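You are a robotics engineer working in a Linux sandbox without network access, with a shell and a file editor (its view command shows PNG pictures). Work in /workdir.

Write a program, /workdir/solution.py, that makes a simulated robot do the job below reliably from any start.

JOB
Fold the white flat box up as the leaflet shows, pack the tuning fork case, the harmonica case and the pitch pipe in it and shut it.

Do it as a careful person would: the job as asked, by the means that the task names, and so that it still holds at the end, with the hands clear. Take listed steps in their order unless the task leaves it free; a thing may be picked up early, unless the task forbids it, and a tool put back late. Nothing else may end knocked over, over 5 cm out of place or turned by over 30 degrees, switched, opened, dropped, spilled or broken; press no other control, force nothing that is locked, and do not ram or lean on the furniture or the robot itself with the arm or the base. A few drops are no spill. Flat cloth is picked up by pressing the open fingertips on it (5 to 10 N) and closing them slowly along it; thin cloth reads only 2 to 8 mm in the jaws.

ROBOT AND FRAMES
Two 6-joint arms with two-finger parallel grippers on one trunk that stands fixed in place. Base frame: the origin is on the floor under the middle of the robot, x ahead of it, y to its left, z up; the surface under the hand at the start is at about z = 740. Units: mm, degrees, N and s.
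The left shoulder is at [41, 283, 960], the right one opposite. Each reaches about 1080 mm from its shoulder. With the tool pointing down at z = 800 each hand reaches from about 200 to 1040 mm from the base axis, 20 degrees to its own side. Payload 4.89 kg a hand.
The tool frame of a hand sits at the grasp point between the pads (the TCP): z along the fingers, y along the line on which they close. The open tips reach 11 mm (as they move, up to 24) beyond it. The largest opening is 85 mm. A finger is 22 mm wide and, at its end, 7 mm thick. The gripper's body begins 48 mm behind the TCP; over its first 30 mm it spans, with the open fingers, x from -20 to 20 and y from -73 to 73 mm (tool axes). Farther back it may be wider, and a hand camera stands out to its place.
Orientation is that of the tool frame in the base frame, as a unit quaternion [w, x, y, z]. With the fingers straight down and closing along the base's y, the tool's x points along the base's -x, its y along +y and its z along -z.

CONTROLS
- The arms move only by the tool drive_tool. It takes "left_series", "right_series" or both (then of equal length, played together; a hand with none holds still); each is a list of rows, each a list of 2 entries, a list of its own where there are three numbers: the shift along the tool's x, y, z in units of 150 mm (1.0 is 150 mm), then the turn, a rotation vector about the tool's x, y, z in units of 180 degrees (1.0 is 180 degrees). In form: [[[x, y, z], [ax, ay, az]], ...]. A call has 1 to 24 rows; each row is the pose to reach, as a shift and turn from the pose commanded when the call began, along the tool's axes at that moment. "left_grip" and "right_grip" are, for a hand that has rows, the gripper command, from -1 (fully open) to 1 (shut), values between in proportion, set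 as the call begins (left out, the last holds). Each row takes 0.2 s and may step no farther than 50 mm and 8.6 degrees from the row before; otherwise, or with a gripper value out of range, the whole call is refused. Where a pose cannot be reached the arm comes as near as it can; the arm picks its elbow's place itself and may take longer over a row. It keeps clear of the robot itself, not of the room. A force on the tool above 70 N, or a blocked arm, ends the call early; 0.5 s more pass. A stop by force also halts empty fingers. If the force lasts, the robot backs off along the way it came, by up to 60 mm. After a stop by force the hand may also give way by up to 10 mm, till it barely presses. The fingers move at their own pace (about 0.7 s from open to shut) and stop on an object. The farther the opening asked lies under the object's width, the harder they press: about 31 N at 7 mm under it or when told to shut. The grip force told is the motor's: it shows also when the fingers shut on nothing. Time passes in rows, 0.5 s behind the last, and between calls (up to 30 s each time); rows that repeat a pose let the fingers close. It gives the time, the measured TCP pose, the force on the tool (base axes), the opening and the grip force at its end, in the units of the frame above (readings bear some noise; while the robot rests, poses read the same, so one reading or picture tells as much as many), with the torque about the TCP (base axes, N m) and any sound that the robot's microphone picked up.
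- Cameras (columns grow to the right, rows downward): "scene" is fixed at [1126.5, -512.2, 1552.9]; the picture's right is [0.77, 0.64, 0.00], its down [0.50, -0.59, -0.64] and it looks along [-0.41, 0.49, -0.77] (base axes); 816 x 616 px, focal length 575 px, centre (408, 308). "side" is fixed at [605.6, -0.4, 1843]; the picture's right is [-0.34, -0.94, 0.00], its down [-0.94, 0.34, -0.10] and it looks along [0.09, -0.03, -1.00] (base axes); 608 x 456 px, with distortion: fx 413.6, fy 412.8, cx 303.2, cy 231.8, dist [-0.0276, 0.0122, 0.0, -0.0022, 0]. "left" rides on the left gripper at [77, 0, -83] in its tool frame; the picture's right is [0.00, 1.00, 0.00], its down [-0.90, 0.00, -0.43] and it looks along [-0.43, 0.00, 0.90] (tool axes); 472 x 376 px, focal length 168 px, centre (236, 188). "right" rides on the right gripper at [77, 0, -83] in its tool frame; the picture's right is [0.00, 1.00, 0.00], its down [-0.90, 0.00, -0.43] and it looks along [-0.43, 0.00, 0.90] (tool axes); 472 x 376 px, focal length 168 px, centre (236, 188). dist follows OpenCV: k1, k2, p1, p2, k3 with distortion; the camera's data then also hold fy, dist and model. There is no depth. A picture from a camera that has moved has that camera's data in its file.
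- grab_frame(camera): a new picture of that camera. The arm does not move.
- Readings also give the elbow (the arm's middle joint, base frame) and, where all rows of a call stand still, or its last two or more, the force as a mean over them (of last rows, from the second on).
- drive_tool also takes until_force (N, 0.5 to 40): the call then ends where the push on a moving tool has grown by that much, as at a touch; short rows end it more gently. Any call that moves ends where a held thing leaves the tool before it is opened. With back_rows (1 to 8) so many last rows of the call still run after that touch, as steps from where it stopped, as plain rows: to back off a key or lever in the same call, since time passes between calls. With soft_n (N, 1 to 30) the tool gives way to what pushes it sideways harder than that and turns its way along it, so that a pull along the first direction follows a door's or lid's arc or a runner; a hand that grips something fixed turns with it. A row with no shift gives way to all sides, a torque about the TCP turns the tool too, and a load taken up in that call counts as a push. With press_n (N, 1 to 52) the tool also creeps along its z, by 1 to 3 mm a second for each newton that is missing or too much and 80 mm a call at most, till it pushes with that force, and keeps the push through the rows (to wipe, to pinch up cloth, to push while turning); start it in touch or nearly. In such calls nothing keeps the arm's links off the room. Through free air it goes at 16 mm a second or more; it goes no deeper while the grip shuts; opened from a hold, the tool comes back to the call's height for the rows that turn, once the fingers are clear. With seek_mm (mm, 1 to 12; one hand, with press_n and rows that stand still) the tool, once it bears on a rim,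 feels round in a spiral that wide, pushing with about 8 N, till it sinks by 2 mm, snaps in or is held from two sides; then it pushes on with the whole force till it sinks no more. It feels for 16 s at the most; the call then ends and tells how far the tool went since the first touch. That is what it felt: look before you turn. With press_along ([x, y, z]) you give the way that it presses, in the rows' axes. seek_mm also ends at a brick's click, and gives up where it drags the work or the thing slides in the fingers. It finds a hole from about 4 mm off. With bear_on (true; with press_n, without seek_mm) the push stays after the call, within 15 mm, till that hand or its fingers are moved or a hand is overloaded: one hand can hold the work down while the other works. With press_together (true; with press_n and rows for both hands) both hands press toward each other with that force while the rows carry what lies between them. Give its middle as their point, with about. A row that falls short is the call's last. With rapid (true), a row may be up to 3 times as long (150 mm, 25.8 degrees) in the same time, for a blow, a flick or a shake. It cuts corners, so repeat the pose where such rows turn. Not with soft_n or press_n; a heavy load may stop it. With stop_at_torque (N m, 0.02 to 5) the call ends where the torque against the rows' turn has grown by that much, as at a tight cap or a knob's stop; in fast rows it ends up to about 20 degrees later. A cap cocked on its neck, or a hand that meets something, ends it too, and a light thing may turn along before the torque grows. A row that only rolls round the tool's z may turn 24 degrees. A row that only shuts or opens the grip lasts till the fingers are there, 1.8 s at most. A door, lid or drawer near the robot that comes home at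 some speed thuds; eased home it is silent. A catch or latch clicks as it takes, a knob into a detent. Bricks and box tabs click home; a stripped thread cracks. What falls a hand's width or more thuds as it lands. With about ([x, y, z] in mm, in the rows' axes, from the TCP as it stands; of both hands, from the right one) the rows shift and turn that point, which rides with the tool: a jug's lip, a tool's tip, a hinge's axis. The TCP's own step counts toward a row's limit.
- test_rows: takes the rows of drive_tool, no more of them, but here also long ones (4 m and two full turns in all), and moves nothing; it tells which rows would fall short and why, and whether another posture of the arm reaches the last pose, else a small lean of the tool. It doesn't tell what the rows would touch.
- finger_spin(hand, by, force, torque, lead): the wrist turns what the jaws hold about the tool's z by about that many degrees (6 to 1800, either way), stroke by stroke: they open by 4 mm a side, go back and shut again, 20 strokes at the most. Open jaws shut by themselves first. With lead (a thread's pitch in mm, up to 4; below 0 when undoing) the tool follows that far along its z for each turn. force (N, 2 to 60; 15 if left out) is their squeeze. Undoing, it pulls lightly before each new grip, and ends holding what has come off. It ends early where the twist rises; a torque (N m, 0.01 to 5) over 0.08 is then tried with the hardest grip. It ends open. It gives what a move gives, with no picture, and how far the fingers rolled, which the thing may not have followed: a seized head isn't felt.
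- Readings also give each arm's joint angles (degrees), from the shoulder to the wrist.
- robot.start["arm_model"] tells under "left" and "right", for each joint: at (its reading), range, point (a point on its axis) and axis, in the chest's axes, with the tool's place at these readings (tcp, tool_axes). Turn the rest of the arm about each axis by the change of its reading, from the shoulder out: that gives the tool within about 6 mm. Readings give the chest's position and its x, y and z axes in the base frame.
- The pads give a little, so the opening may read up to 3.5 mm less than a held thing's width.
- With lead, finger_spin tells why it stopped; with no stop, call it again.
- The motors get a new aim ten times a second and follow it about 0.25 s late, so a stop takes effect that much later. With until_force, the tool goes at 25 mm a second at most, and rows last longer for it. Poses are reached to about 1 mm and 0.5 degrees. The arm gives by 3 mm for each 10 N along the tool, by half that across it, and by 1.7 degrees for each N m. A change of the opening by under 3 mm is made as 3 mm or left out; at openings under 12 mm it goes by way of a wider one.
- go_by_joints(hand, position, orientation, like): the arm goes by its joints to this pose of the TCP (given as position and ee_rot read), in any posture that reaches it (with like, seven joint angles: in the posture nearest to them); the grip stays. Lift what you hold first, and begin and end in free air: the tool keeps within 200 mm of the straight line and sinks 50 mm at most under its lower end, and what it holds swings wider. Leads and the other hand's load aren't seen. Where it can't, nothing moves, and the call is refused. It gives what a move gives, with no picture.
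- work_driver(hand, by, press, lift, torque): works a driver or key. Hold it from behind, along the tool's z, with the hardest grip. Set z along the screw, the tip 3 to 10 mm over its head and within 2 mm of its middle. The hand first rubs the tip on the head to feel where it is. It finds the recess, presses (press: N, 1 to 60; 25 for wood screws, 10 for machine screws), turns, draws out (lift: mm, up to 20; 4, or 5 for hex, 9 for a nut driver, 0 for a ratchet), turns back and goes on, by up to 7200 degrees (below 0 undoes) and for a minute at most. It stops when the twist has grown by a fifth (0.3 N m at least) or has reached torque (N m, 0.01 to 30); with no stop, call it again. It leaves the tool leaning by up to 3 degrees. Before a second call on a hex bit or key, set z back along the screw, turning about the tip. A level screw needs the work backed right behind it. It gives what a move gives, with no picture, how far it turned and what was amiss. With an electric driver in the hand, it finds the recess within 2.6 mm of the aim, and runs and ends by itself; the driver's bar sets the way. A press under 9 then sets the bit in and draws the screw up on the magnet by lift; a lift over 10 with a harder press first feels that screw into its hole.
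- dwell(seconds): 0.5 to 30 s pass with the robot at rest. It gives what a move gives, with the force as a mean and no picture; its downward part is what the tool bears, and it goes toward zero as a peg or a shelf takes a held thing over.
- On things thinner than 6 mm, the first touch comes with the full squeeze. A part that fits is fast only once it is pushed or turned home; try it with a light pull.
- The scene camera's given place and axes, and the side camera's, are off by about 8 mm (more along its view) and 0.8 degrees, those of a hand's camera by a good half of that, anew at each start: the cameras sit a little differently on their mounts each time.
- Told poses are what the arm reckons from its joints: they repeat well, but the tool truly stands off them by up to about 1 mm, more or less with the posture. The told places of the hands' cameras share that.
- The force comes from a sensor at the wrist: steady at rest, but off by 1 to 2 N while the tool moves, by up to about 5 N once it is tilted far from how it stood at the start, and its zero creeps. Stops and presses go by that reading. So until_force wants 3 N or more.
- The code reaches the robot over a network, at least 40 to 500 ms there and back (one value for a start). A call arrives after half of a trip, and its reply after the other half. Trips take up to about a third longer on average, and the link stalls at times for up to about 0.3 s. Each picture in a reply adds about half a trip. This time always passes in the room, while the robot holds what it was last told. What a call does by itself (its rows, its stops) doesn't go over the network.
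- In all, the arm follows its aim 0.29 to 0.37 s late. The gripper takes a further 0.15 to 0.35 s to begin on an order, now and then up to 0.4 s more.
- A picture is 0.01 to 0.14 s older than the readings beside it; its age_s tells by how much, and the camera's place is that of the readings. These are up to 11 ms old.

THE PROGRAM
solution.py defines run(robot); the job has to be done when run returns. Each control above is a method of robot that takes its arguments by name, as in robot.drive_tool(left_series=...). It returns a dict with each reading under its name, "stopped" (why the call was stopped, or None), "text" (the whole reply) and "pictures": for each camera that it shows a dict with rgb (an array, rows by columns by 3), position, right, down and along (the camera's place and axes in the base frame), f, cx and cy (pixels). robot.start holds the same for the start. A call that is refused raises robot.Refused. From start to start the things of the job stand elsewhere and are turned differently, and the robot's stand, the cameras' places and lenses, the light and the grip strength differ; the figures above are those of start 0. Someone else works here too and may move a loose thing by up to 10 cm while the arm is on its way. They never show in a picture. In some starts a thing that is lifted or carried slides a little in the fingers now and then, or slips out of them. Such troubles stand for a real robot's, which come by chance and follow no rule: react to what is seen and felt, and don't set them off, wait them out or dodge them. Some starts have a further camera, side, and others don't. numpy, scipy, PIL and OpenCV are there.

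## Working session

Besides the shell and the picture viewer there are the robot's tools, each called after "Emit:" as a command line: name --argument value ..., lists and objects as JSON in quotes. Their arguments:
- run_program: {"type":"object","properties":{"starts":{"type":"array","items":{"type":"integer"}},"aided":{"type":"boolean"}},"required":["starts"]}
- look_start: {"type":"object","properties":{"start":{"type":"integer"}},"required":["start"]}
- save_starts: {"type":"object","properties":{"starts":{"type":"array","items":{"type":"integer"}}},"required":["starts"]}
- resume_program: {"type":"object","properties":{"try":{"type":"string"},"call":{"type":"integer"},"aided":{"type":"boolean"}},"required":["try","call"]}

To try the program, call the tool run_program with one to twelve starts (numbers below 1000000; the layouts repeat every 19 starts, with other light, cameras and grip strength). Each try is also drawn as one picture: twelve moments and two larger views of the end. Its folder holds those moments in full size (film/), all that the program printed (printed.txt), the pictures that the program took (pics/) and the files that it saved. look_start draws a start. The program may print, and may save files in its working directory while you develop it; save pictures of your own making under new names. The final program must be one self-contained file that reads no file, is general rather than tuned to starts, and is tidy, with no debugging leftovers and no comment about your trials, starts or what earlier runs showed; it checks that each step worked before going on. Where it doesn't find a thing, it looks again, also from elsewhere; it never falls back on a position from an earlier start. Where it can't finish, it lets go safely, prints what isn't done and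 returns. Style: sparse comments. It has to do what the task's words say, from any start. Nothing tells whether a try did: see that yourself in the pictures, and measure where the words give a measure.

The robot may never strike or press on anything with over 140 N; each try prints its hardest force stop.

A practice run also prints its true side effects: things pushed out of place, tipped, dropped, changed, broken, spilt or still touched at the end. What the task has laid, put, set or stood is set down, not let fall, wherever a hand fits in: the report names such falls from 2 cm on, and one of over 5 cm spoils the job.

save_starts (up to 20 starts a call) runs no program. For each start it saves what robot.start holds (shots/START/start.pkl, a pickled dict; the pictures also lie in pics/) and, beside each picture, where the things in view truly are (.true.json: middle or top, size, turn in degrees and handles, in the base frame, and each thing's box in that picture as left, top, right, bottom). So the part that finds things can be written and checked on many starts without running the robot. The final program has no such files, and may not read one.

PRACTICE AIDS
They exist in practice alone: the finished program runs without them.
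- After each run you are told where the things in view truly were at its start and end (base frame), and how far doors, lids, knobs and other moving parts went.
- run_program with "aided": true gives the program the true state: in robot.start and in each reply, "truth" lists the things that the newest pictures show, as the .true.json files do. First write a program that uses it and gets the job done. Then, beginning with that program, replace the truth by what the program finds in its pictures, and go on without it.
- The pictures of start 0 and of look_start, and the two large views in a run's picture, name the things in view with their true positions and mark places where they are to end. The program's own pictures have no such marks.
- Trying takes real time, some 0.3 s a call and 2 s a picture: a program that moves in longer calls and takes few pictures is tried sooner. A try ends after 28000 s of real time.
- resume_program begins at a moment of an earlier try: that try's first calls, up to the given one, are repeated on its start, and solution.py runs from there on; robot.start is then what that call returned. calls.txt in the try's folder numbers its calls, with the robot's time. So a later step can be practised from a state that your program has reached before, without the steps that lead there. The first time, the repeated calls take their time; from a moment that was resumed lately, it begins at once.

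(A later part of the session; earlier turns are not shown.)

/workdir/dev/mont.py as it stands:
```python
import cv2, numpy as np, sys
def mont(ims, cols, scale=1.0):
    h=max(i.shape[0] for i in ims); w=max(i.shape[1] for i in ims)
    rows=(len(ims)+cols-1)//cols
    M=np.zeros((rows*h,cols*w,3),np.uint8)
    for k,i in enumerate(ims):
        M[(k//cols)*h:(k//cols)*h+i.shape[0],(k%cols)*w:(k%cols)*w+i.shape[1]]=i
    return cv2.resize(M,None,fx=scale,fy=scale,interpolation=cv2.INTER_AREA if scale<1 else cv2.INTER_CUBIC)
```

View /workdir/dev/l1.png

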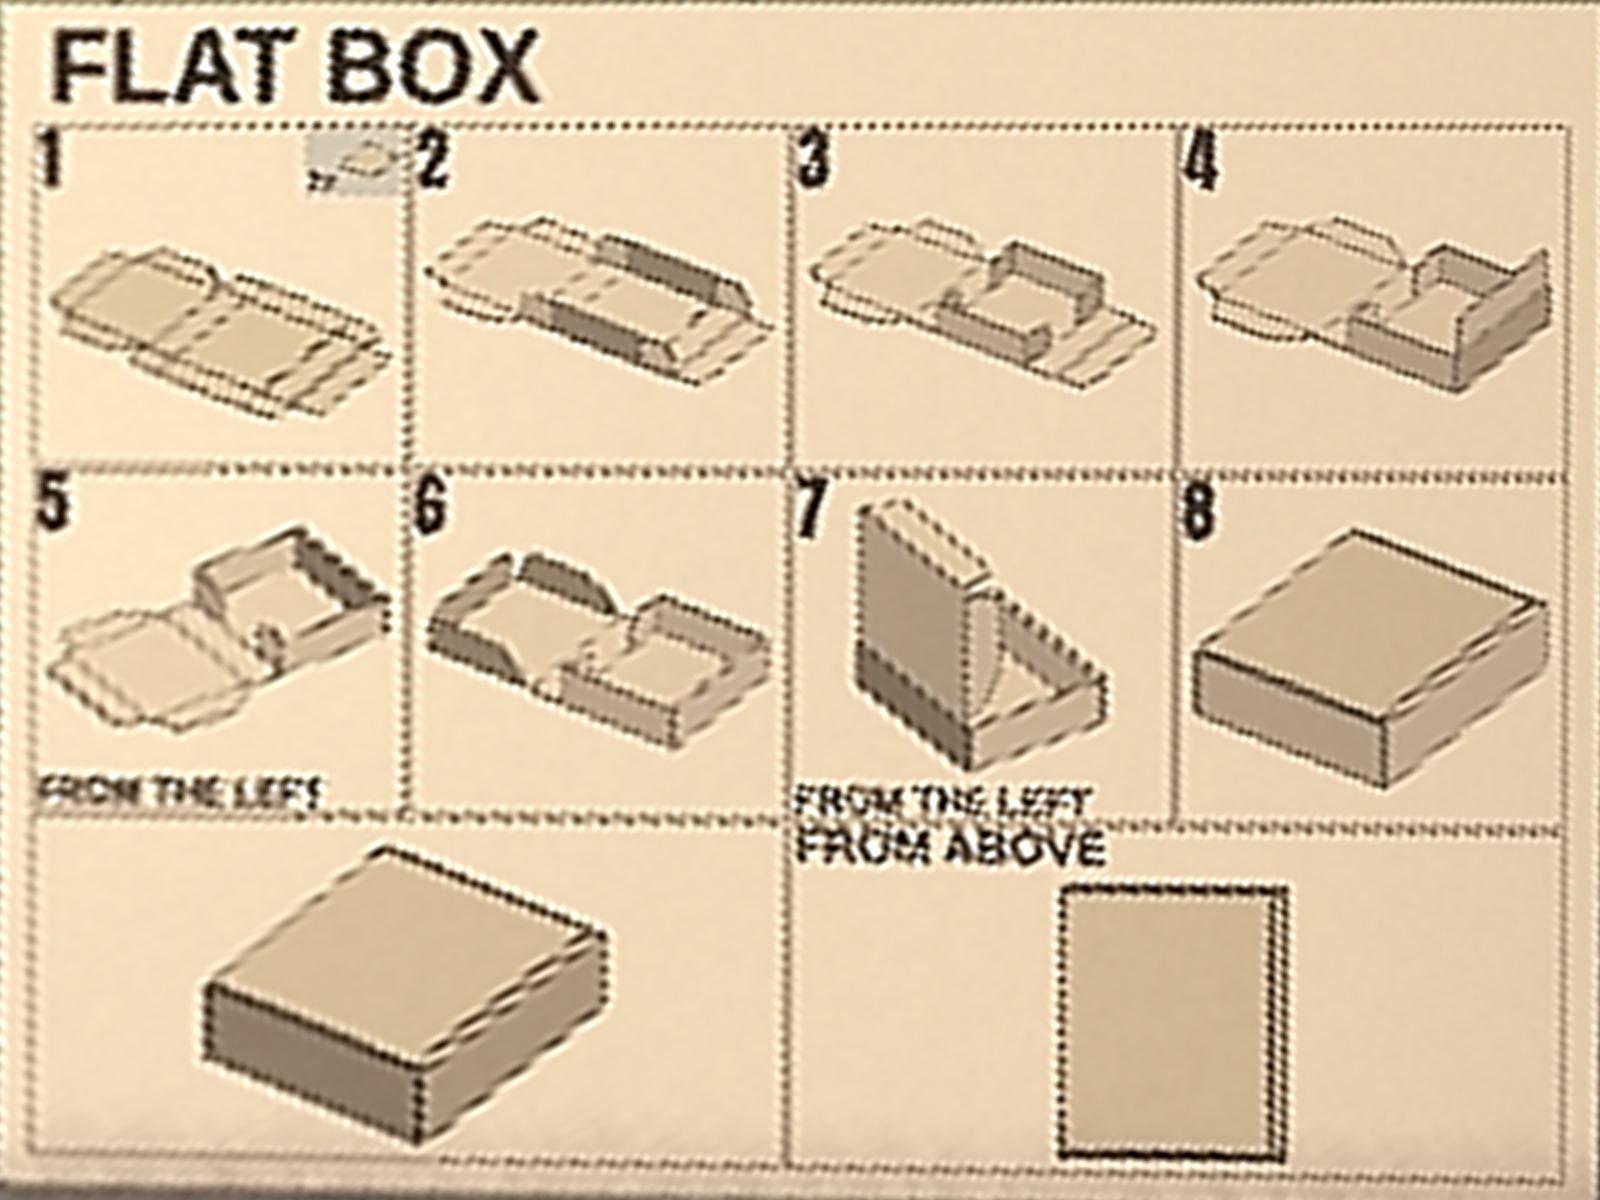

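```bash
cd /workdir && cat > dev/lib0.py <<'EOF'
import numpy as np, cv2, json
from scipy.spatial.transform import Rotation as Ro, Slerp
np.set_printoptions(precision=1, suppress=True, linewidth=160)
def rot(ax,deg): return Ro.from_euler(ax,deg,degrees=True).as_matrix()
DOWN=np.diag([-1.,1,-1])
def V(*a): return np.array(a,float)
class Rig:
    def __init__(s,robot):
        s.robot=robot; s.r=robot.start; s.cmd={h:s.meas(h) for h in ('left','right')}; s.T={}; s.n=0
        s.note(s.r)
    def note(s,r):
        for t in r.get('truth') or []: s.T[t['name'].replace('white flat box ','')]=t
    def meas(s,h):
        q=s.r[h+'_ee_rot']; return np.array(s.r[h+'_position'],float), Ro.from_quat([q[1],q[2],q[3],q[0]]).as_matrix()
    def F(s,h): return np.array(s.r[h+'_ft_force'])
    def dense(s,ways,step,turn):
        n=len(next(iter(ways.values()))); out={h:[] for h in ways}; prev=dict(s.cmd)
        for i in range(n):
            k=1
            for h,w in ways.items():
                k=max(k,int(np.ceil(np.linalg.norm(w[i][0]-prev[h][0])/step-1e-6)),int(np.ceil(np.degrees(Ro.from_matrix(prev[h][1].T@w[i][1]).magnitude())/turn-1e-6)))
            for h,w in ways.items():
                p0,R0=prev[h]; rv=Ro.from_matrix(R0.T@w[i][1]).as_rotvec()
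                for j in range(1,k+1): out[h].append((p0+(w[i][0]-p0)*j/k,R0@Ro.from_rotvec(rv*j/k).as_matrix()))
                prev[h]=w[i]
        return out
    def go(s,ways,step=35,turn=8,grip={},**kw):
        rows=s.dense(ways,step,turn); n=len(next(iter(rows.values())))
        for a in range(0,n,24):
            args=dict(kw)
            for h,w in rows.items():
                p0,R0=s.cmd[h]
                args[h+'_series']=[[(R0.T@(p-p0)/150).tolist(),(Ro.from_matrix(R0.T@R).as_rotvec()/np.pi).tolist()] for p,R in w[a:a+24]]
                if h in grip: args[h+'_grip']=1-2*grip[h]/85
            s.r=s.robot.drive_tool(**args); s.n+=1; s.note(s.r)
            odd=[l for l in s.r['text'].split('\n') if not l.startswith(('left_','right_','time','chest','left joints allow','right joints allow'))]
            if odd or s.r['stopped']: print('   !',s.r['stopped'],odd)
            for h,w in rows.items():
                s.cmd[h]=w[a:a+24][-1]
                if s.r['stopped'] or 'press_n' in kw or any('out of reach' in l for l in odd): s.cmd[h]=(s.meas(h)[0],s.meas(h)[1] if any('out of reach' in l for l in odd) else s.cmd[h][1])
            if s.r['stopped']: break
        return s.r
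    def to(s,h,p,R=None,grip=None,**kw):
        return s.go({h:[(np.array(p,float),s.cmd[h][1] if R is None else R)]},grip={} if grip is None else {h:grip},**kw)
    def look(s,cam='scene'):
        g=s.robot.grab_frame(camera=cam); s.n+=1; s.note(g); return g
    def ang(s): return ' '.join('%s=%.0f'%(''.join(w[0] for w in n.split()) if ' ' in n else n,t['now']) for n,t in sorted(s.T.items()) if 'now' in t)
    def st(s,tag=''):
        print('%-10s #%d'%(tag,s.n),*['%s %s F%s w%.0f'%(h[0],s.meas(h)[0],s.F(h),s.r[h+'_width']) for h in ('left','right')],'|',s.ang())
EOF
cat > dev/e1.py <<'EOF'
def run(robot):
    g=Rig(robot)
    c=V(808.3,-10.7,740); A=rot('z',2.3)
    B=lambda u,v,z: c+A@V(u,v,z)
    RL=A@rot('x',-15)@DOWN; RR=A@DOWN
    g.go({'left':[(B(0,40,60),RL)],'right':[(B(-160,-10,60),RR)]},grip={'left':0,'right':0}); g.st('pre')
    print([k for k in g.r if k not in('text',)])
    g.to('right',B(-160,-10,15),until_force=4,step=3); g.st('table')
    zt=g.meas('right')[0][2]
    g.to('right',B(-160,-10,40)); g.st('up')
    g.to('left',B(0,40,33))
    g.go({'left':[g.cmd['left']]*8},press_n=15,bear_on=True); g.st('hold')
    tip=24.
    g.to('right',B(-160,-10,tip+0.7),step=5); g.st('low')
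    g.to('right',B(-150,-10,tip+0.7),step=1,until_force=4); g.st('edge')
    print(A.T@(g.meas('right')[0]-c))
    L=48.2
    def P(a,r=L): a=np.radians(a); return B(-96.5-r*np.cos(a)-11,-10,tip+0.7+r*np.sin(a))
    g.go({'right':[(P(a,L-1.5),RR) for a in (0,2,5,8,12,16,20)]}); g.st('20'); g.look(); g.st('20'); g.look('left')
    g.go({'right':[(P(a,L-8),RR) for a in (30,40,50,60)]}); g.look(); g.st('60')
    g.to('right',g.cmd['right'][0]+A@V(-35,0,0),step=10); g.look(); g.st('rel')
    for top in (90,110,130,150):
        def Q(a):
            r=38; a=np.radians(a); return B(-96.5-r*np.cos(a)-1.5*np.sin(a)-11,-10,tip+1.5+r*np.sin(a)-1.5*np.cos(a))
        arc=[(Q(a),RR) for a in range(20,top+1,10)]
        g.go({'right':arc},step=10); g.look(); g.st('at %d'%top)
        g.go({'right':arc[::-1]},step=10); g.look(); g.st('rel')
    robot.dwell(seconds=20); g.look(); g.st('later')
EOF
cat dev/lib0.py dev/e1.py > solution.py
```

```text
(no output)
```

Emit:
run_program --starts '[0]' --aided true

```text
start 0: the program ran to its end; ended at 68 s after 32 calls; force stops 0; side effects: music carton is still touched; picture: runs/003_start0/film.png
truly, at the start (base frame, mm): white flat box middle [808.0, -11.0, 741.0], turned 2.0 degrees; tuning fork case middle [805.0, 409.0, 750.0], turned 58.0 degrees; white flat box inside top [808.0, -9.0, 743.0], turned 2.0 degrees; harmonica case middle [864.0, -349.0, 752.0], turned -27.0 degrees; pitch pipe middle [667.0, -214.0, 749.0], turned 57.0 degrees; white flat box left lid wing middle [689.0, 194.0, 741.0], turned to 0.0 degrees (shut 90.0, open 0.0); white flat box left back ear middle [683.0, 89.0, 741.0], turned to 0.0 degrees (shut 90.0, open 0.0); white flat box lid middle [800.0, 195.0,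 741.0], turned to 0.0 degrees (shut 90.0, open 0.0); white flat box lid flap middle [796.0, 291.0, 741.0], turned to 0.0 degrees (shut 90.0, open 0.0); white flat box back wall middle [804.0, 95.0, 741.0], turned to -0.0 degrees (shut 90.0, open 0.0); white flat box left front ear middle [692.0, -123.0, 741.0], turned to -0.0 degrees (shut 90.0, open 0.0); white flat box left side middle [688.0, -16.0, 741.0], turned to 0.0 degrees (shut 90.0, open 0.0); white flat box inner wall middle [815.0, -171.0, 741.0], turned to 0.0 degrees (shut 90.0, open 0.0); white flat box wall top middle [814.0, -144.0, 741.0], turned to -0.0 degrees (shut 90.0, open 0.0); white flat box front wall middle [813.0, -117.0, 741.0], turned to -0.0 degrees (shut 90.0, open 0.0); white flat box right lid wing middle [910.0, 203.0, 741.0], turned to 0.0 degrees (shut 90.0, open 0.0)
truly, at the end (base frame, mm): white flat box middle [809.0, -13.0, 741.0], turned 2.0 degrees; tuning fork case middle [805.0, 409.0, 750.0], turned 58.0 degrees; white flat box inside top [809.0, -11.0, 743.0], turned 2.0 degrees; harmonica case middle [864.0, -349.0, 752.0], turned -27.0 degrees; pitch pipe middle [667.0, -214.0, 749.0], turned 57.0 degrees; white flat box left side middle [689.0, -18.0, 742.0], turned to 0.7 degrees (shut 90.0, open 0.0); white flat box back wall middle [805.0, 93.0, 741.0], turned to 0.0 degrees (shut 90.0, open 0.0); white flat box left front ear middle [694.0, -125.0, 742.0], turned to 0.0 degrees (shut 90.0, open 0.0); white flat box left back ear middle [685.0, 87.0, 742.0], turned to 0.0 degrees (shut 90.0, open 0.0); white flat box right side middle [930.0, -8.0, 742.0], turned to 0.0 degrees (shut 90.0, open 0.0); white flat box right back ear middle [925.0, 97.0, 742.0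], turned to 0.0 degrees (shut 90.0, open 0.0); white flat box front wall middle [814.0, -119.0, 742.0], turned to 0.0 degrees (shut 90.0, open 0.0); white flat box lid middle [801.0, 193.0, 742.0], turned to -0.0 degrees (shut 90.0, open 0.0); white flat box wall top middle [815.0, -146.0, 742.0], turned to -0.0 degrees (shut 90.0, open 0.0); white flat box right front ear middle [934.0, -115.0, 742.0], turned to 0.0 degrees (shut 90.0, open 0.0); white flat box inner wall middle [816.0, -173.0, 742.0], turned to -0.0 degrees (shut 90.0, open 0.0)
truly, parts that move: white flat box left lid wing turns from 90 (shut) to 0 (open) degrees: 0 at the start, 0 to 0 on the way, 0 at the end; white flat box left back ear turns from 90 (shut) to 0 (open) degrees: 0 at the start, 0 to 0 on the way, 0 at the end; white flat box lid turns from 90 (shut) to 0 (open) degrees: 0 at the start, 0 to 0 on the way, -0 at the end; white flat box lid flap turns from 90 (shut) to 0 (open) degrees: 0 at the start, 0 to 0 on the way, 0 at the end; white flat box back wall turns from 90 (shut) to 0 (open) degrees: -0 at the start, -0 to -0 on the way, 0 at the end; white flat box left front ear turns from 90 (shut) to 0 (open) degrees: -0 at the start, -0 to -0 on the way, 0 at the end; white flat box left side turns from 90 (shut) to 0 (open) degrees: 0 at the start, 0 to 0.7 on the way, 0.7 at the end; white flat box inner wall turns from 90 (shut) to 0 (open) degrees: 0 at the start, 0 to 0 on the way, -0 at the end
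1 -26.8 765.2] F[-0.2 -0.1  0.5] w0 | bw=0 fw=0 iw=-0 lbe=0 lfe=0 llw=0 ls=0 lid=-0 lf=0 rbe=0 rfe=0 rlw=0 rs=0 wt=-0
[-154.7   -9.9   25.2]
20         #8 l [807.8  26.4 766.5] F[ 0.2  1.5 14.8] w0 r [657.2 -26.3 780.3] F[-0.2  0.4  0.5] w0 | bw=0 fw=0 iw=-0 lbe=0 lfe=0 llw=0 ls=1 lid=-0 lf=0 rbe=0 rfe=0 rlw=0 rs=0 wt=-0
20         #9 l [807.8  26.4 766.5] F[ 0.2  1.5 14.8] w0 r [657.2 -26.3 780.3] F[-0.2  0.4  0.5] w0 | bw=0 fw=0 iw=-0 lbe=0 lfe=0 llw=0 ls=1 lid=-0 lf=0 rbe=0 rfe=0 rlw=0 rs=0 wt=-0
60         #12 l [807.8  26.3 766.5] F[-0.1  1.7 14.9] w0 r [680.6 -25.7 799. ] F[-0.8  0.3 -0.1] w0 | bw=0 fw=0 iw=-0 lbe=0 lfe=0 llw=0 ls=1 lid=-0 lf=0 rbe=0 rfe=0 rlw=0 rs=0 wt=-0
rel        #14 l [807.8  26.3 766.5] F[ 0.5  1.7 14.4] w0 r [646.2 -26.9 798.9] F[0.2 0.1 1.3] w0 | bw=0 fw=0 iw=-0 lbe=0 lfe=0 llw=0 ls=1 lid=-0 lf=0 rbe=0 rfe=0 rlw=0 rs=0 wt=-0
at 90      #16 l [807.8  26.3 766.5] F[-0.1  1.7 15. ] w0 r [699.8 -24.8 802.4] F[-0.4 -0.5  0.7] w0 | bw=0 fw=0 iw=-0 lbe=0 lfe=0 llw=0 ls=1 lid=-0 lf=0 rbe=0 rfe=0 rlw=0 rs=0 wt=-0
rel        #18 l [807.8  26.3 766.5] F[ 0.   1.6 14.3] w0 r [664.7 -26.1 776.3] F[0.1 0.  0.8] w0 | bw=0 fw=0 iw=-0 lbe=0 lfe=0 llw=0 ls=1 lid=-0 lf=0 rbe=0 rfe=0 rlw=0 rs=0 wt=-0
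at 110     #20 l [807.9  26.3 766.5] F[-0.4  2.7 14.7] w0 r [713.1 -24.5 801.3] F[-0.7 -0.9  0.1] w0 | bw=0 fw=0 iw=-0 lbe=0 lfe=0 llw=0 ls=1 lid=-0 lf=0 rbe=0 rfe=0 rlw=0 rs=0 wt=-0
rel        #22 l [807.9  26.2 766.5] F[ 0.4  2.1 14.4] w0 r [664.7 -26.  777.1] F[0.  0.6 0.3] w0 | bw=0 fw=0 iw=-0 lbe=0 lfe=0 llw=0 ls=1 lid=-0 lf=0 rbe=0 rfe=0 rlw=0 rs=0 wt=-0
at 130     #24 l [807.9  26.4 766.4] F[-0.6  3.1 14.7] w0 r [724.7 -24.2 795.6] F[-1.2 -1.7  2.1] w0 | bw=0 fw=0 iw=-0 lbe=0 lfe=0 llw=0 ls=1 lid=-0 lf=0 rbe=0 rfe=0 rlw=0 rs=0 wt=-0
rel        #26 l [807.9  26.2 766.5] F[-0.1  2.4 14.5] w0 r [665.1 -26.7 776.4] F[0.  0.3 0.9] w0 | bw=0 fw=0 iw=-0 lbe=0 lfe=0 llw=0 ls=1 lid=-0 lf=0 rbe=0 rfe=0 rlw=0 rs=0 wt=-0
at 150     #28 l [807.9  26.5 766.4] F[-1.3  3.1 13.4] w0 r [733.4 -24.3 787.3] F[-1.6 -3.5  4. ] w0 | bw=0 fw=0 iw=-0 lbe=0 lfe=0 llw=0 ls=1 lid=-0 lf=0 rbe=0 rfe=0 rlw=0 rs=0 wt=-0
rel        #30 l [807.9  26.  766.5] F[ 0.4  3.9 14.1] w0 r [665.1 -26.2 776.5] F[0.7 0.1 0.5] w0 | bw=0 fw=0 iw=-0 lbe=0 lfe=0 llw=0 ls=1 lid=-0 lf=0 rbe=0 rfe=0 rlw=0 rs=0 wt=-0
later      #31 l [807.9  26.  766.5] F[ 0.4  3.9 14.1] w0 r [665.1 -26.2 776.5] F[0.7 0.1 0.5] w0 | bw=0 fw=0 iw=-0 lbe=0 lfe=0 llw=0 ls=1 lid=-0 lf=0 rbe=0 rfe=0 rlw=0 rs=0 wt=-0
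```

```bash
cd /workdir && head -14 runs/003_start0/printed.txt | cut -c1-400; ls runs/003_start0/pics | tr '\n' ' '; cat > dev/v.py <<'EOF'
import sys,glob,os,json; sys.path.insert(0,'/workdir/dev')
from mont import *
# usage: v.py run cam x0 y0 x1 y1 scale cols [from to]
run=sorted(glob.glob('/workdir/runs/*'))[-1] if sys.argv[1]=='-' else glob.glob('/workdir/runs/%03d_*'%int(sys.argv[1]))[0]
cam=sys.argv[2]; x0,y0,x1,y1=map(int,sys.argv[3:7]); sc=float(sys.argv[7]); cols=int(sys.argv[8])
fs=sorted(glob.glob(run+'/pics/*_%s.png'%cam))
if len(sys.argv)>9: fs=fs[int(sys.argv[9]):(int(sys.argv[10]) if len(sys.argv)>10 else None)]
ims=[]
for f in fs:
    i=cv2.imread(f)[y0:y1,x0:x1]; i=cv2.resize(i,None,fx=sc,fy=sc,interpolation=cv2.INTER_CUBIC if sc>=1 else cv2.INTER_AREA)
    cv2.putText(i,os.path.basename(f)[:-4],(3,14),0,0.5,(0,255,255),1); ims.append(i)
cv2.imwrite('/workdir/dev/m1.png',mont(ims,cols))
print(run,len(fs))
EOF
python3 dev/v.py - scene 300 180 600 460 1.6 3 1 7
```

```text
pre        #1 l [806.5  28.6 799.8] F[0.2 0.1 0.3] w0 r [648.7 -26.5 800.3] F[-0.3 -0.1  1.3] w0 | bw=-0 fw=-0 iw=0 lbe=0 lfe=-0 llw=0 ls=0 lid=0 lf=0 rbe=0 rfe=-0 rlw=0 rs=0 wt=-0
['stopped', 'time', 'left_position', 'left_ee_rot', 'left_ft_force', 'left_torque', 'left_width', 'left_gripper_force', 'left_joint angles', 'left_elbow', 'right_position', 'right_ee_rot', 'right_ft_force', 'right_torque', 'right_width', 'right_gripper_force', 'right_joint angles', 'right_elbow', "left joints allow a turn about the tool's z of", "right joints allow a turn about the tool's z of", '
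   ! stopped in row 14 (right hand): the force on the tool changed by as much as was asked; the commanded pose now lies on the row's line, as far along as the tool got ["stopped in row 14 (right hand): the force on the tool changed by as much as was asked; the commanded pose now lies on the row's line, as far along as the tool got"]
table      #2 l [806.8  29.2 799.8] F[-0.3  0.3 -0.3] w0 r [648.6 -27.2 764.2] F[0.  0.3 1.2] w0 | bw=-0 fw=-0 iw=0 lbe=0 lfe=-0 llw=0 ls=0 lid=0 lf=0 rbe=0 rfe=-0 rlw=0 rs=0 wt=-0
up         #3 l [806.8  29.2 799.8] F[-0.5  0.  -0.1] w0 r [648.1 -27.1 779.5] F[0.1 0.2 0.6] w0 | bw=-0 fw=-0 iw=0 lbe=0 lfe=-0 llw=0 ls=0 lid=0 lf=0 rbe=0 rfe=-0 rlw=0 rs=0 wt=-0
hold       #5 l [807.4  26.5 766.5] F[-1.5  2.5 15.1] w0 r [647.9 -27.  779.8] F[0.1 0.4 1. ] w0 | bw=0 fw=0 iw=-0 lbe=0 lfe=0 llw=0 ls=0 lid=-0 lf=0 rbe=0 rfe=0 rlw=0 rs=0 wt=-0
low        #6 l [807.4  26.5 766.5] F[-1.2  2.4 15.1] w0 r [648.5 -27.  764.9] F[0.4 0.1 1. ] w0 | bw=0 fw=0 iw=-0 lbe=0 lfe=0 llw=0 ls=0 lid=-0 lf=0 rbe=0 rfe=0 rlw=0 rs=0 wt=-0
   ! stopped in row 9 (right hand): the force on the tool changed by as much as was asked; the commanded pose now lies on the row's line, as far along as the tool got ["stopped in row 9 (right hand): the force on the tool changed by as much as was asked; the commanded pose now lies on the row's line, as far along as the tool got"]
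edge       #7 l [807.8  26.4 766.5] F[ 0.   2.  14.9] w0 r [654.1 -26.8 765.2] F[-0.2 -0.1  0.5] w0 | bw=0 fw=0 iw=-0 lbe=0 lfe=0 llw=0 ls=0 lid=-0 lf=0 rbe=0 rfe=0 rlw=0 rs=0 wt=-0
[-154.7   -9.9   25.2]
20         #8 l [807.8  26.4 766.5] F[ 0.2  1.5 14.8] w0 r [657.2 -26.3 780.3] F[-0.2  0.4  0.5] w0 | bw=0 fw=0 iw=-0 lbe=0 lfe=0 llw=0 ls=1 lid=-0 lf=0 rbe=0 rfe=0 rlw=0 rs=0 wt=-0
20         #9 l [807.8  26.4 766.5] F[ 0.2  1.5 14.8] w0 r [657.2 -26.3 780.3] F[-0.2  0.4  0.5] w0 | bw=0 fw=0 iw=-0 lbe=0 lfe=0 llw=0 ls=1 lid=-0 lf=0 rbe=0 rfe=0 rlw=0 rs=0 wt=-0
60         #12 l [807.8  26.3 766.5] F[-0.1  1.7 14.9] w0 r [680.6 -25.7 799. ] F[-0.8  0.3 -0.1] w0 | bw=0 fw=0 iw=-0 lbe=0 lfe=0 llw=0 ls=1 lid=-0 lf=0 rbe=0 rfe=0 rlw=0 rs=0 wt=-0
rel        #14 l [807.8  26.3 766.5] F[ 0.5  1.7 14.4] w0 r [646.2 -26.9 798.9] F[0.2 0.1 1.3] w0 | bw=0 fw=0 iw=-0 lbe=0 lfe=0 llw=0 ls=1 lid=-0 lf=0 rbe=0 rfe=0 rlw=0 rs=0 wt=-0
000_left.json 000_left.png 000_right.json 000_right.png 000_scene.json 000_scene.png 000_side.json 000_side.png 011_scene.json 011_scene.png 012_left.json 012_left.png 014_scene.json 014_scene.png 016_scene.json 016_scene.png 018_scene.json 018_scene.png 020_scene.json 020_scene.png 022_scene.json 022_scene.png 024_scene.json 024_scene.png 026_scene.json 026_scene.png 028_scene.json 028_scene.png 030_scene.json 030_scene.png 032_scene.json 032_scene.png 035_scene.json 035_scene.png /workdir/runs/003_start0 6
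```

View /workdir/dev/m1.png

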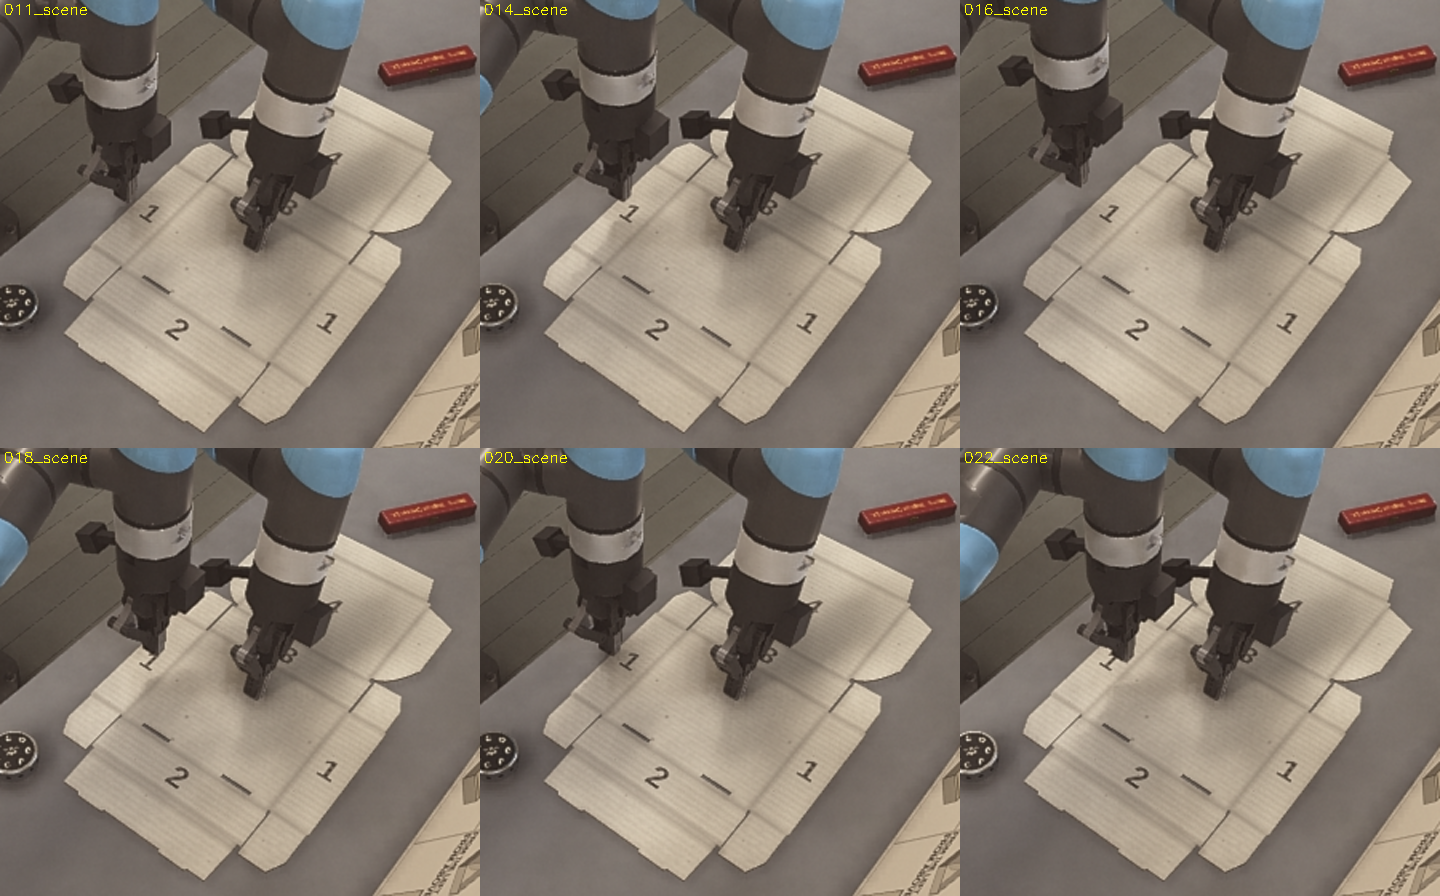

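```bash
cd /workdir && python3 - <<'EOF'
s=open('dev/lib0.py').read()
s=s.replace("if odd or s.r['stopped']: print('   !',s.r['stopped'],odd)","if odd: print('   !',[l[:150] for l in odd])")
s=s.replace("""    def ang(s): return ' '.join('%s=%.0f'%(''.join(w[0] for w in n.split()) if ' ' in n else n,t['now']) for n,t in sorted(s.T.items()) if 'now' in t)""",
"""    def ang(s): return ' '.join('%s=%.0f'%(''.join(w[0] for w in n.split()) if ' ' in n else n,t['now']) for n,t in sorted(s.T.items()) if 'now' in t and abs(t['now'])>.5)+' box%s %.0f'%(s.T['white flat box']['centre'],s.T['white flat box']['yaw'])""")
open('dev/lib0.py','w').write(s)
EOF
cat > dev/e1.py <<'EOF'
def run(robot):
    g=Rig(robot)
    c=V(808.3,-10.7,740); A=rot('z',2.3)
    B=lambda u,v,z: c+A@V(u,v,z)
    RL=A@rot('y',12)@rot('z',-90)@DOWN; RR=A@DOWN
    g.go({'left':[(B(30,0,60),RL)],'right':[(B(-160,0,60),RR)]},grip={'left':0,'right':0}); g.st('pre')
    g.to('left',B(30,0,33))
    g.go({'left':[g.cmd['left']]*8},press_n=30,bear_on=True); g.st('hold')
    tip=24.2
    g.to('right',B(-160,0,tip+0.3),step=5); g.st('low')
    for u in (-157,-156,-155,-154,-153,-152):
        g.to('right',B(u,0,tip+0.3)); g.st('u%d'%u)
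    for z in (1,2,3,5,8):
        g.to('right',B(-152+z*z/96,0,tip+0.3+z)); g.look('left'); g.st('z%d'%z)
    g.look()
EOF
cat dev/lib0.py dev/e1.py > solution.py
```

```text
(no output)
```

Emit:
run_program --starts '[0]' --aided true

```text
start 0: the program ran to its end; ended at 22 s after 21 calls; force stops 0; side effects: music carton is still touched; music carton left side is still touched; picture: runs/004_start0/film.png
truly, at the start (base frame, mm): white flat box middle [808.0, -11.0, 741.0], turned 2.0 degrees; tuning fork case middle [805.0, 409.0, 750.0], turned 58.0 degrees; white flat box inside top [808.0, -9.0, 743.0], turned 2.0 degrees; harmonica case middle [864.0, -349.0, 752.0], turned -27.0 degrees; pitch pipe middle [667.0, -214.0, 749.0], turned 57.0 degrees; white flat box left lid wing middle [689.0, 194.0, 741.0], turned to 0.0 degrees (shut 90.0, open 0.0); white flat box left back ear middle [683.0, 89.0, 741.0], turned to 0.0 degrees (shut 90.0, open 0.0); white flat box lid middle [800.0, 195.0, 741.0], turned to 0.0 degrees (shut 90.0, open 0.0); white flat box lid flap middle [796.0, 291.0, 741.0], turned to 0.0 degrees (shut 90.0, open 0.0); white flat box back wall middle [804.0, 95.0, 741.0], turned to -0.0 degrees (shut 90.0, open 0.0); white flat box left front ear middle [692.0, -123.0, 741.0], turned to -0.0 degrees (shut 90.0, open 0.0); white flat box left side middle [688.0, -16.0, 741.0], turned to 0.0 degrees (shut 90.0, open 0.0); white flat box inner wall middle [815.0, -171.0, 741.0], turned to 0.0 degrees (shut 90.0, open 0.0); white flat box wall top middle [814.0, -144.0, 741.0], turned to -0.0 degrees (shut 90.0, open 0.0); white flat box front wall middle [813.0, -117.0, 741.0], turned to -0.0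 degrees (shut 90.0, open 0.0); white flat box right lid wing middle [910.0, 203.0, 741.0], turned to 0.0 degrees (shut 90.0, open 0.0)
truly, at the end (base frame, mm): white flat box middle [809.0, -11.0, 741.0], turned 2.0 degrees; tuning fork case middle [805.0, 409.0, 750.0], turned 58.0 degrees; white flat box inside top [808.0, -10.0, 743.0], turned 2.0 degrees; harmonica case middle [864.0, -349.0, 752.0], turned -27.0 degrees; pitch pipe middle [667.0, -214.0, 749.0], turned 57.0 degrees; white flat box left side middle [688.0, -16.0, 744.0], turned to 7.0 degrees (shut 90.0, open 0.0); white flat box back wall middle [804.0, 94.0, 741.0], turned to 0.0 degrees (shut 90.0, open 0.0); white flat box right side middle [929.0, -6.0, 741.0], turned to 0.0 degrees (shut 90.0, open 0.0); white flat box left back ear middle [684.0, 89.0, 744.0], turned to 0.0 degrees (shut 90.0, open 0.0); white flat box front wall middle [813.0, -117.0, 741.0], turned to -0.0 degrees (shut 90.0, open 0.0); white flat box left front ear middle [693.0, -123.0, 744.0], turned to 0.0 degrees (shut 90.0, open 0.0); white flat box wall top middle [814.0, -144.0, 742.0], turned to -0.0 degrees (shut 90.0, open 0.0); white flat box right back ear middle [925.0, 99.0, 741.0], turned to 0.0 degrees (shut 90.0, open 0.0); white flat box right front ear middle [933.0, -114.0, 742.0], turned to -0.0 degrees (shut 90.0, open 0.0); white flat box inner wall middle [815.0, -171.0, 742.0], turned to -0.0 degrees (shut 90.0, open 0.0); white flat box lid middle [800.0, 195.0, 742.0], turned to -0.0 degrees (shut 90.0, open 0.0)
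truly, parts that move: white flat box left lid wing turns from 90 (shut) to 0 (open) degrees: 0 at the start, 0 to 0 on the way, 0 at the end; white flat box left back ear turns from 90 (shut) to 0 (open) degrees: 0 at the start, 0 to 0 on the way, 0 at the end; white flat box lid turns from 90 (shut) to 0 (open) degrees: 0 at the start, 0 to 0 on the way, -0 at the end; white flat box lid flap turns from 90 (shut) to 0 (open) degrees: 0 at the start, 0 to 0 on the way, 0 at the end; white flat box back wall turns from 90 (shut) to 0 (open) degrees: -0 at the start, -0 to -0 on the way, 0 at the end; white flat box left front ear turns from 90 (shut) to 0 (open) degrees: -0 at the start, -0 to -0 on the way, 0 at the end; white flat box left side turns from 90 (shut) to 0 (open) degrees: 0 at the start, 0 to 7 on the way, 7 at the end; white flat box inner wall turns from 90 (shut) to 0 (open) degrees: 0 at the start, 0 to 0 on the way, -0 at the end
   ! ['left hand out of reach, approached as far as the arm can: row 12 (row 12: joint 3 at its end (1 is at the shoulder); short by 12.0 mm and 3.0 degrees)']
pre        #1 l [830.6  -2.2 804.3] F[ 0.7  0.1 -0.1] w0 r [647.8 -16.8 800.2] F[ 0.1 -0.7  1. ] w0 |  box[808.0, -11.0, 741.0] 2
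   ! ['left hand out of reach, approached as far as the arm can: row 1 (row 1: joint 3 at its end (1 is at the shoulder); short by 21.0 mm and 0.0 degrees)']
hold       #3 l [826.5  -4.4 766.5] F[ 1.1  4.7 27.4] w0 r [647.3 -16.7 800.6] F[ 0.2 -0.2  0.7] w0 |  box[808.0, -11.0, 741.0] 2
low        #4 l [826.5  -4.4 766.5] F[ 0.1  5.  31.3] w0 r [649.  -17.  764.5] F[-0.1  0.3  1.2] w0 |  box[808.0, -11.0, 741.0] 2
u-157      #5 l [826.5  -4.4 766.5] F[ 0.3  4.9 31.2] w0 r [651.  -17.2 764.1] F[-1.   0.9  1.6] w0 |  box[808.0, -11.0, 741.0] 2
u-156      #6 l [826.5  -4.5 766.5] F[ 0.4  4.8 31. ] w0 r [652.5 -17.1 764.3] F[-1.  -0.2  0.8] w0 |  box[808.0, -11.0, 741.0] 2
u-155      #7 l [826.5  -4.5 766.5] F[ 0.3  4.8 31.1] w0 r [652.7 -17.1 764.2] F[-3.4  0.2  2. ] w0 |  box[808.0, -11.0, 741.0] 2
u-154      #8 l [826.5  -4.5 766.5] F[ 0.7  4.6 30.9] w0 r [652.9 -17.1 764.3] F[-6.   0.   1.2] w0 |  box[808.0, -11.0, 741.0] 2
u-153      #9 l [826.5  -4.5 766.5] F[ 1.1  4.7 30.9] w0 r [653.  -17.1 764.3] F[-9.4 -1.8  3.9] w0 |  box[808.0, -11.0, 741.0] 2
u-152      #10 l [826.6  -4.5 766.5] F[ 1.   4.7 30.9] w0 r [653.  -17.1 764.3] F[-10.   -1.9   3.9] w0 |  box[808.0, -11.0, 741.0] 2
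z1         #12 l [826.6  -4.5 766.5] F[ 1.2  4.5 30.8] w0 r [653.1 -17.1 764.2] F[-10.7   0.    1.7] w0 |  box[808.0, -11.0, 741.0] 2
z2         #14 l [826.7  -4.5 766.5] F[ 1.6  4.4 30.9] w0 r [653.2 -17.1 764.5] F[-10.6   0.3   0.1] w0 |  box[808.0, -11.0, 741.0] 2
z3         #16 l [826.7  -4.6 766.5] F[ 1.5  4.3 30.7] w0 r [653.2 -17.3 765.6] F[-8.8 -1.4 -0.2] w0 | ls=2 box[808.0, -11.0, 741.0] 2
z5         #18 l [826.7  -4.5 766.5] F[ 3.   3.  30.5] w0 r [653.4 -17.1 767.4] F[-11.8  -1.9   0. ] w0 | ls=4 box[808.0, -11.0, 741.0] 2
z8         #20 l [826.8  -4.5 766.5] F[ 2.9  2.8 30.2] w0 r [654.  -17.1 770.1] F[-10.9  -1.5  -1.4] w0 | ls=7 box[808.0, -11.0, 741.0] 2
```

```bash
cd /workdir; python3 dev/v.py - left 0 0 472 376 1.3 3 1
```

```text
/workdir/runs/004_start0 5
```

```bash
cd /workdir; ls -la --time-style=full-iso runs runs/004_start0 | cut -c30-; cat runs/004_start0/calls.txt | tr '\n' ';'; which gcc g++ cc; python3 -c "import numpy,scipy,cv2,PIL; print(numpy.__version__,scipy.__version__,cv2.__version__)"; python3 -c "import matplotlib"
```

```text
 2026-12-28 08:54:12.541345844 +0000 .
 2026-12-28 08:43:51.549316156 +0000 ..
 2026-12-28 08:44:46.361318777 +0000 002_start0
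 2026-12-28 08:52:54.165342097 +0000 003_start0
 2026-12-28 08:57:38.821355705 +0000 004_start0



096 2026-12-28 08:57:38.821355705 +0000 .
096 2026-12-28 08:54:12.541345844 +0000 ..
429 1970-01-01 00:00:00.000000000 +0000 calls.txt
096 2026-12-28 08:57:38.801355704 +0000 film
047 1970-01-01 00:00:00.000000000 +0000 film.png
096 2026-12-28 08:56:15.515172249 +0000 pics
171 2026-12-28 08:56:12.885351597 +0000 printed.txt
736 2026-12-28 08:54:12.560355902 +0000 solution.py
1 3.3 s drive_tool;2 4.3 s drive_tool;3 6.6 s drive_tool;4 10.0 s drive_tool;5 11.0 s drive_tool;6 11.9 s drive_tool;7 12.9 s drive_tool;8 13.9 s drive_tool;9 14.9 s drive_tool;10 15.9 s drive_tool;11 16.9 s drive_tool;12 17.1 s grab_frame;13 18.2 s drive_tool;14 18.3 s grab_frame;15 19.3 s drive_tool;16 19.5 s grab_frame;17 20.5 s drive_tool;18 20.6 s grab_frame;19 21.7 s drive_tool;20 21.8 s grab_frame;21 22.0 s grab_frame;2.3.5 1.16.1 4.12.0which: no gcc in (/usr/local/sbin:/usr/local/bin:/usr/sbin:/usr/bin:/sbin:/bin)
which: no g++ in (/usr/local/sbin:/usr/local/bin:/usr/sbin:/usr/bin:/sbin:/bin)
which: no cc in (/usr/local/sbin:/usr/local/bin:/usr/sbin:/usr/bin:/sbin:/bin)
Traceback (most recent call last):
  File "<string>", line 1, in <module>
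    import matplotlib
ModuleNotFoundError: No module named 'matplotlib'
```

View /workdir/dev/m1.png

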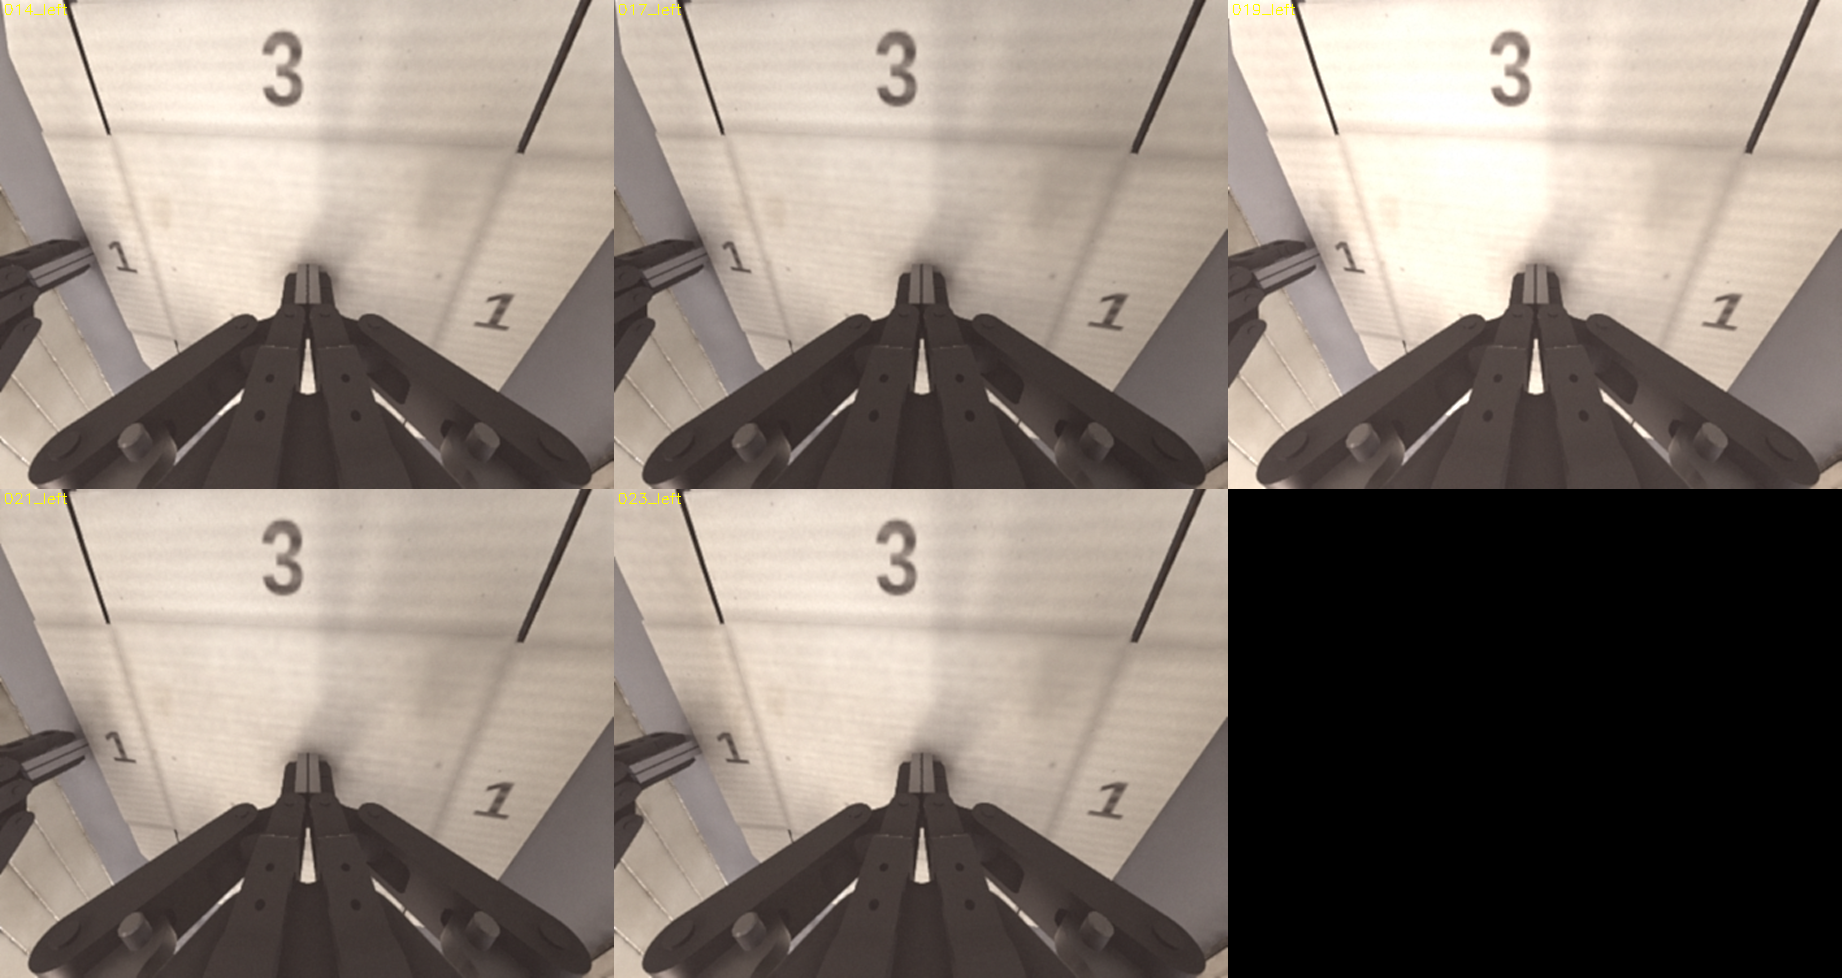

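```bash
cd /workdir && cat > dev/e1.py <<'EOF'
def run(robot):
    g=Rig(robot)
    c=V(808.3,-10.7,740); A=rot('z',2.3)
    B=lambda u,v,z: c+A@V(u,v,z)
    RL=A@rot('x',-30)@rot('z',-90)@DOWN; RR=A@DOWN
    def tcp(p,R): return p-R@V(0,0,24.2)
    g.go({'left':[(tcp(B(40,20,40),RL),RL)],'right':[(B(-160,0,60),RR)]},grip={'left':0,'right':0}); g.st('pre')
    g.to('left',tcp(B(40,20,12),RL))
    g.go({'left':[g.cmd['left']]*8},press_n=25,press_along=(RL.T@V(0,0,-1)).tolist(),bear_on=True); g.st('hold')
    tip=24.2
    g.to('right',B(-160,0,tip+0.3),step=10); g.st('low')
    g.to('right',B(-153,0,tip+0.3),step=2); g.st('edge'); print('truth' in g.r)
    L=48.2
    def P(a,r=L): a=np.radians(a); return B(-96.5-r*np.cos(a)-11,0,tip+0.3+r*np.sin(a))
    g.go({'right':[(P(a,L-2.5),RR) for a in (0,3,6,10,15,20,25,30)]}); g.st('30'); g.look('left'); g.st('30')
    g.go({'right':[(B(-96.5-L*np.cos(np.radians(a))-11,0,tip+22),RR) for a in (40,50,60)]}); g.st('60')
    g.to('right',g.cmd['right'][0]+A@V(-30,0,-15),step=10); g.st('rel')
    RR2=A@rot('x',20)@DOWN
    for top in (75,90,110,130,150,170):
        def Q(a):
            r=38; a=np.radians(a); return tcp(B(-96.5-r*np.cos(a)-1.5*np.sin(a)-11,-10,4+r*np.sin(a)-1.5*np.cos(a)),RR2)
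        arc=[(Q(a),RR2) for a in list(range(20,top,10))+[top]]
        g.go({'right':arc},step=10); g.st('at %d'%top); g.r=robot.dwell(seconds=1); g.n+=1; g.st('dwell')
        g.go({'right':arc[::-1]},step=10); g.st('rel')
    g.look(); g.st('look')
    robot.dwell(seconds=20); g.look(); g.st('later')
EOF
cat dev/lib0.py dev/e1.py > solution.py
```

```text
(no output)
```

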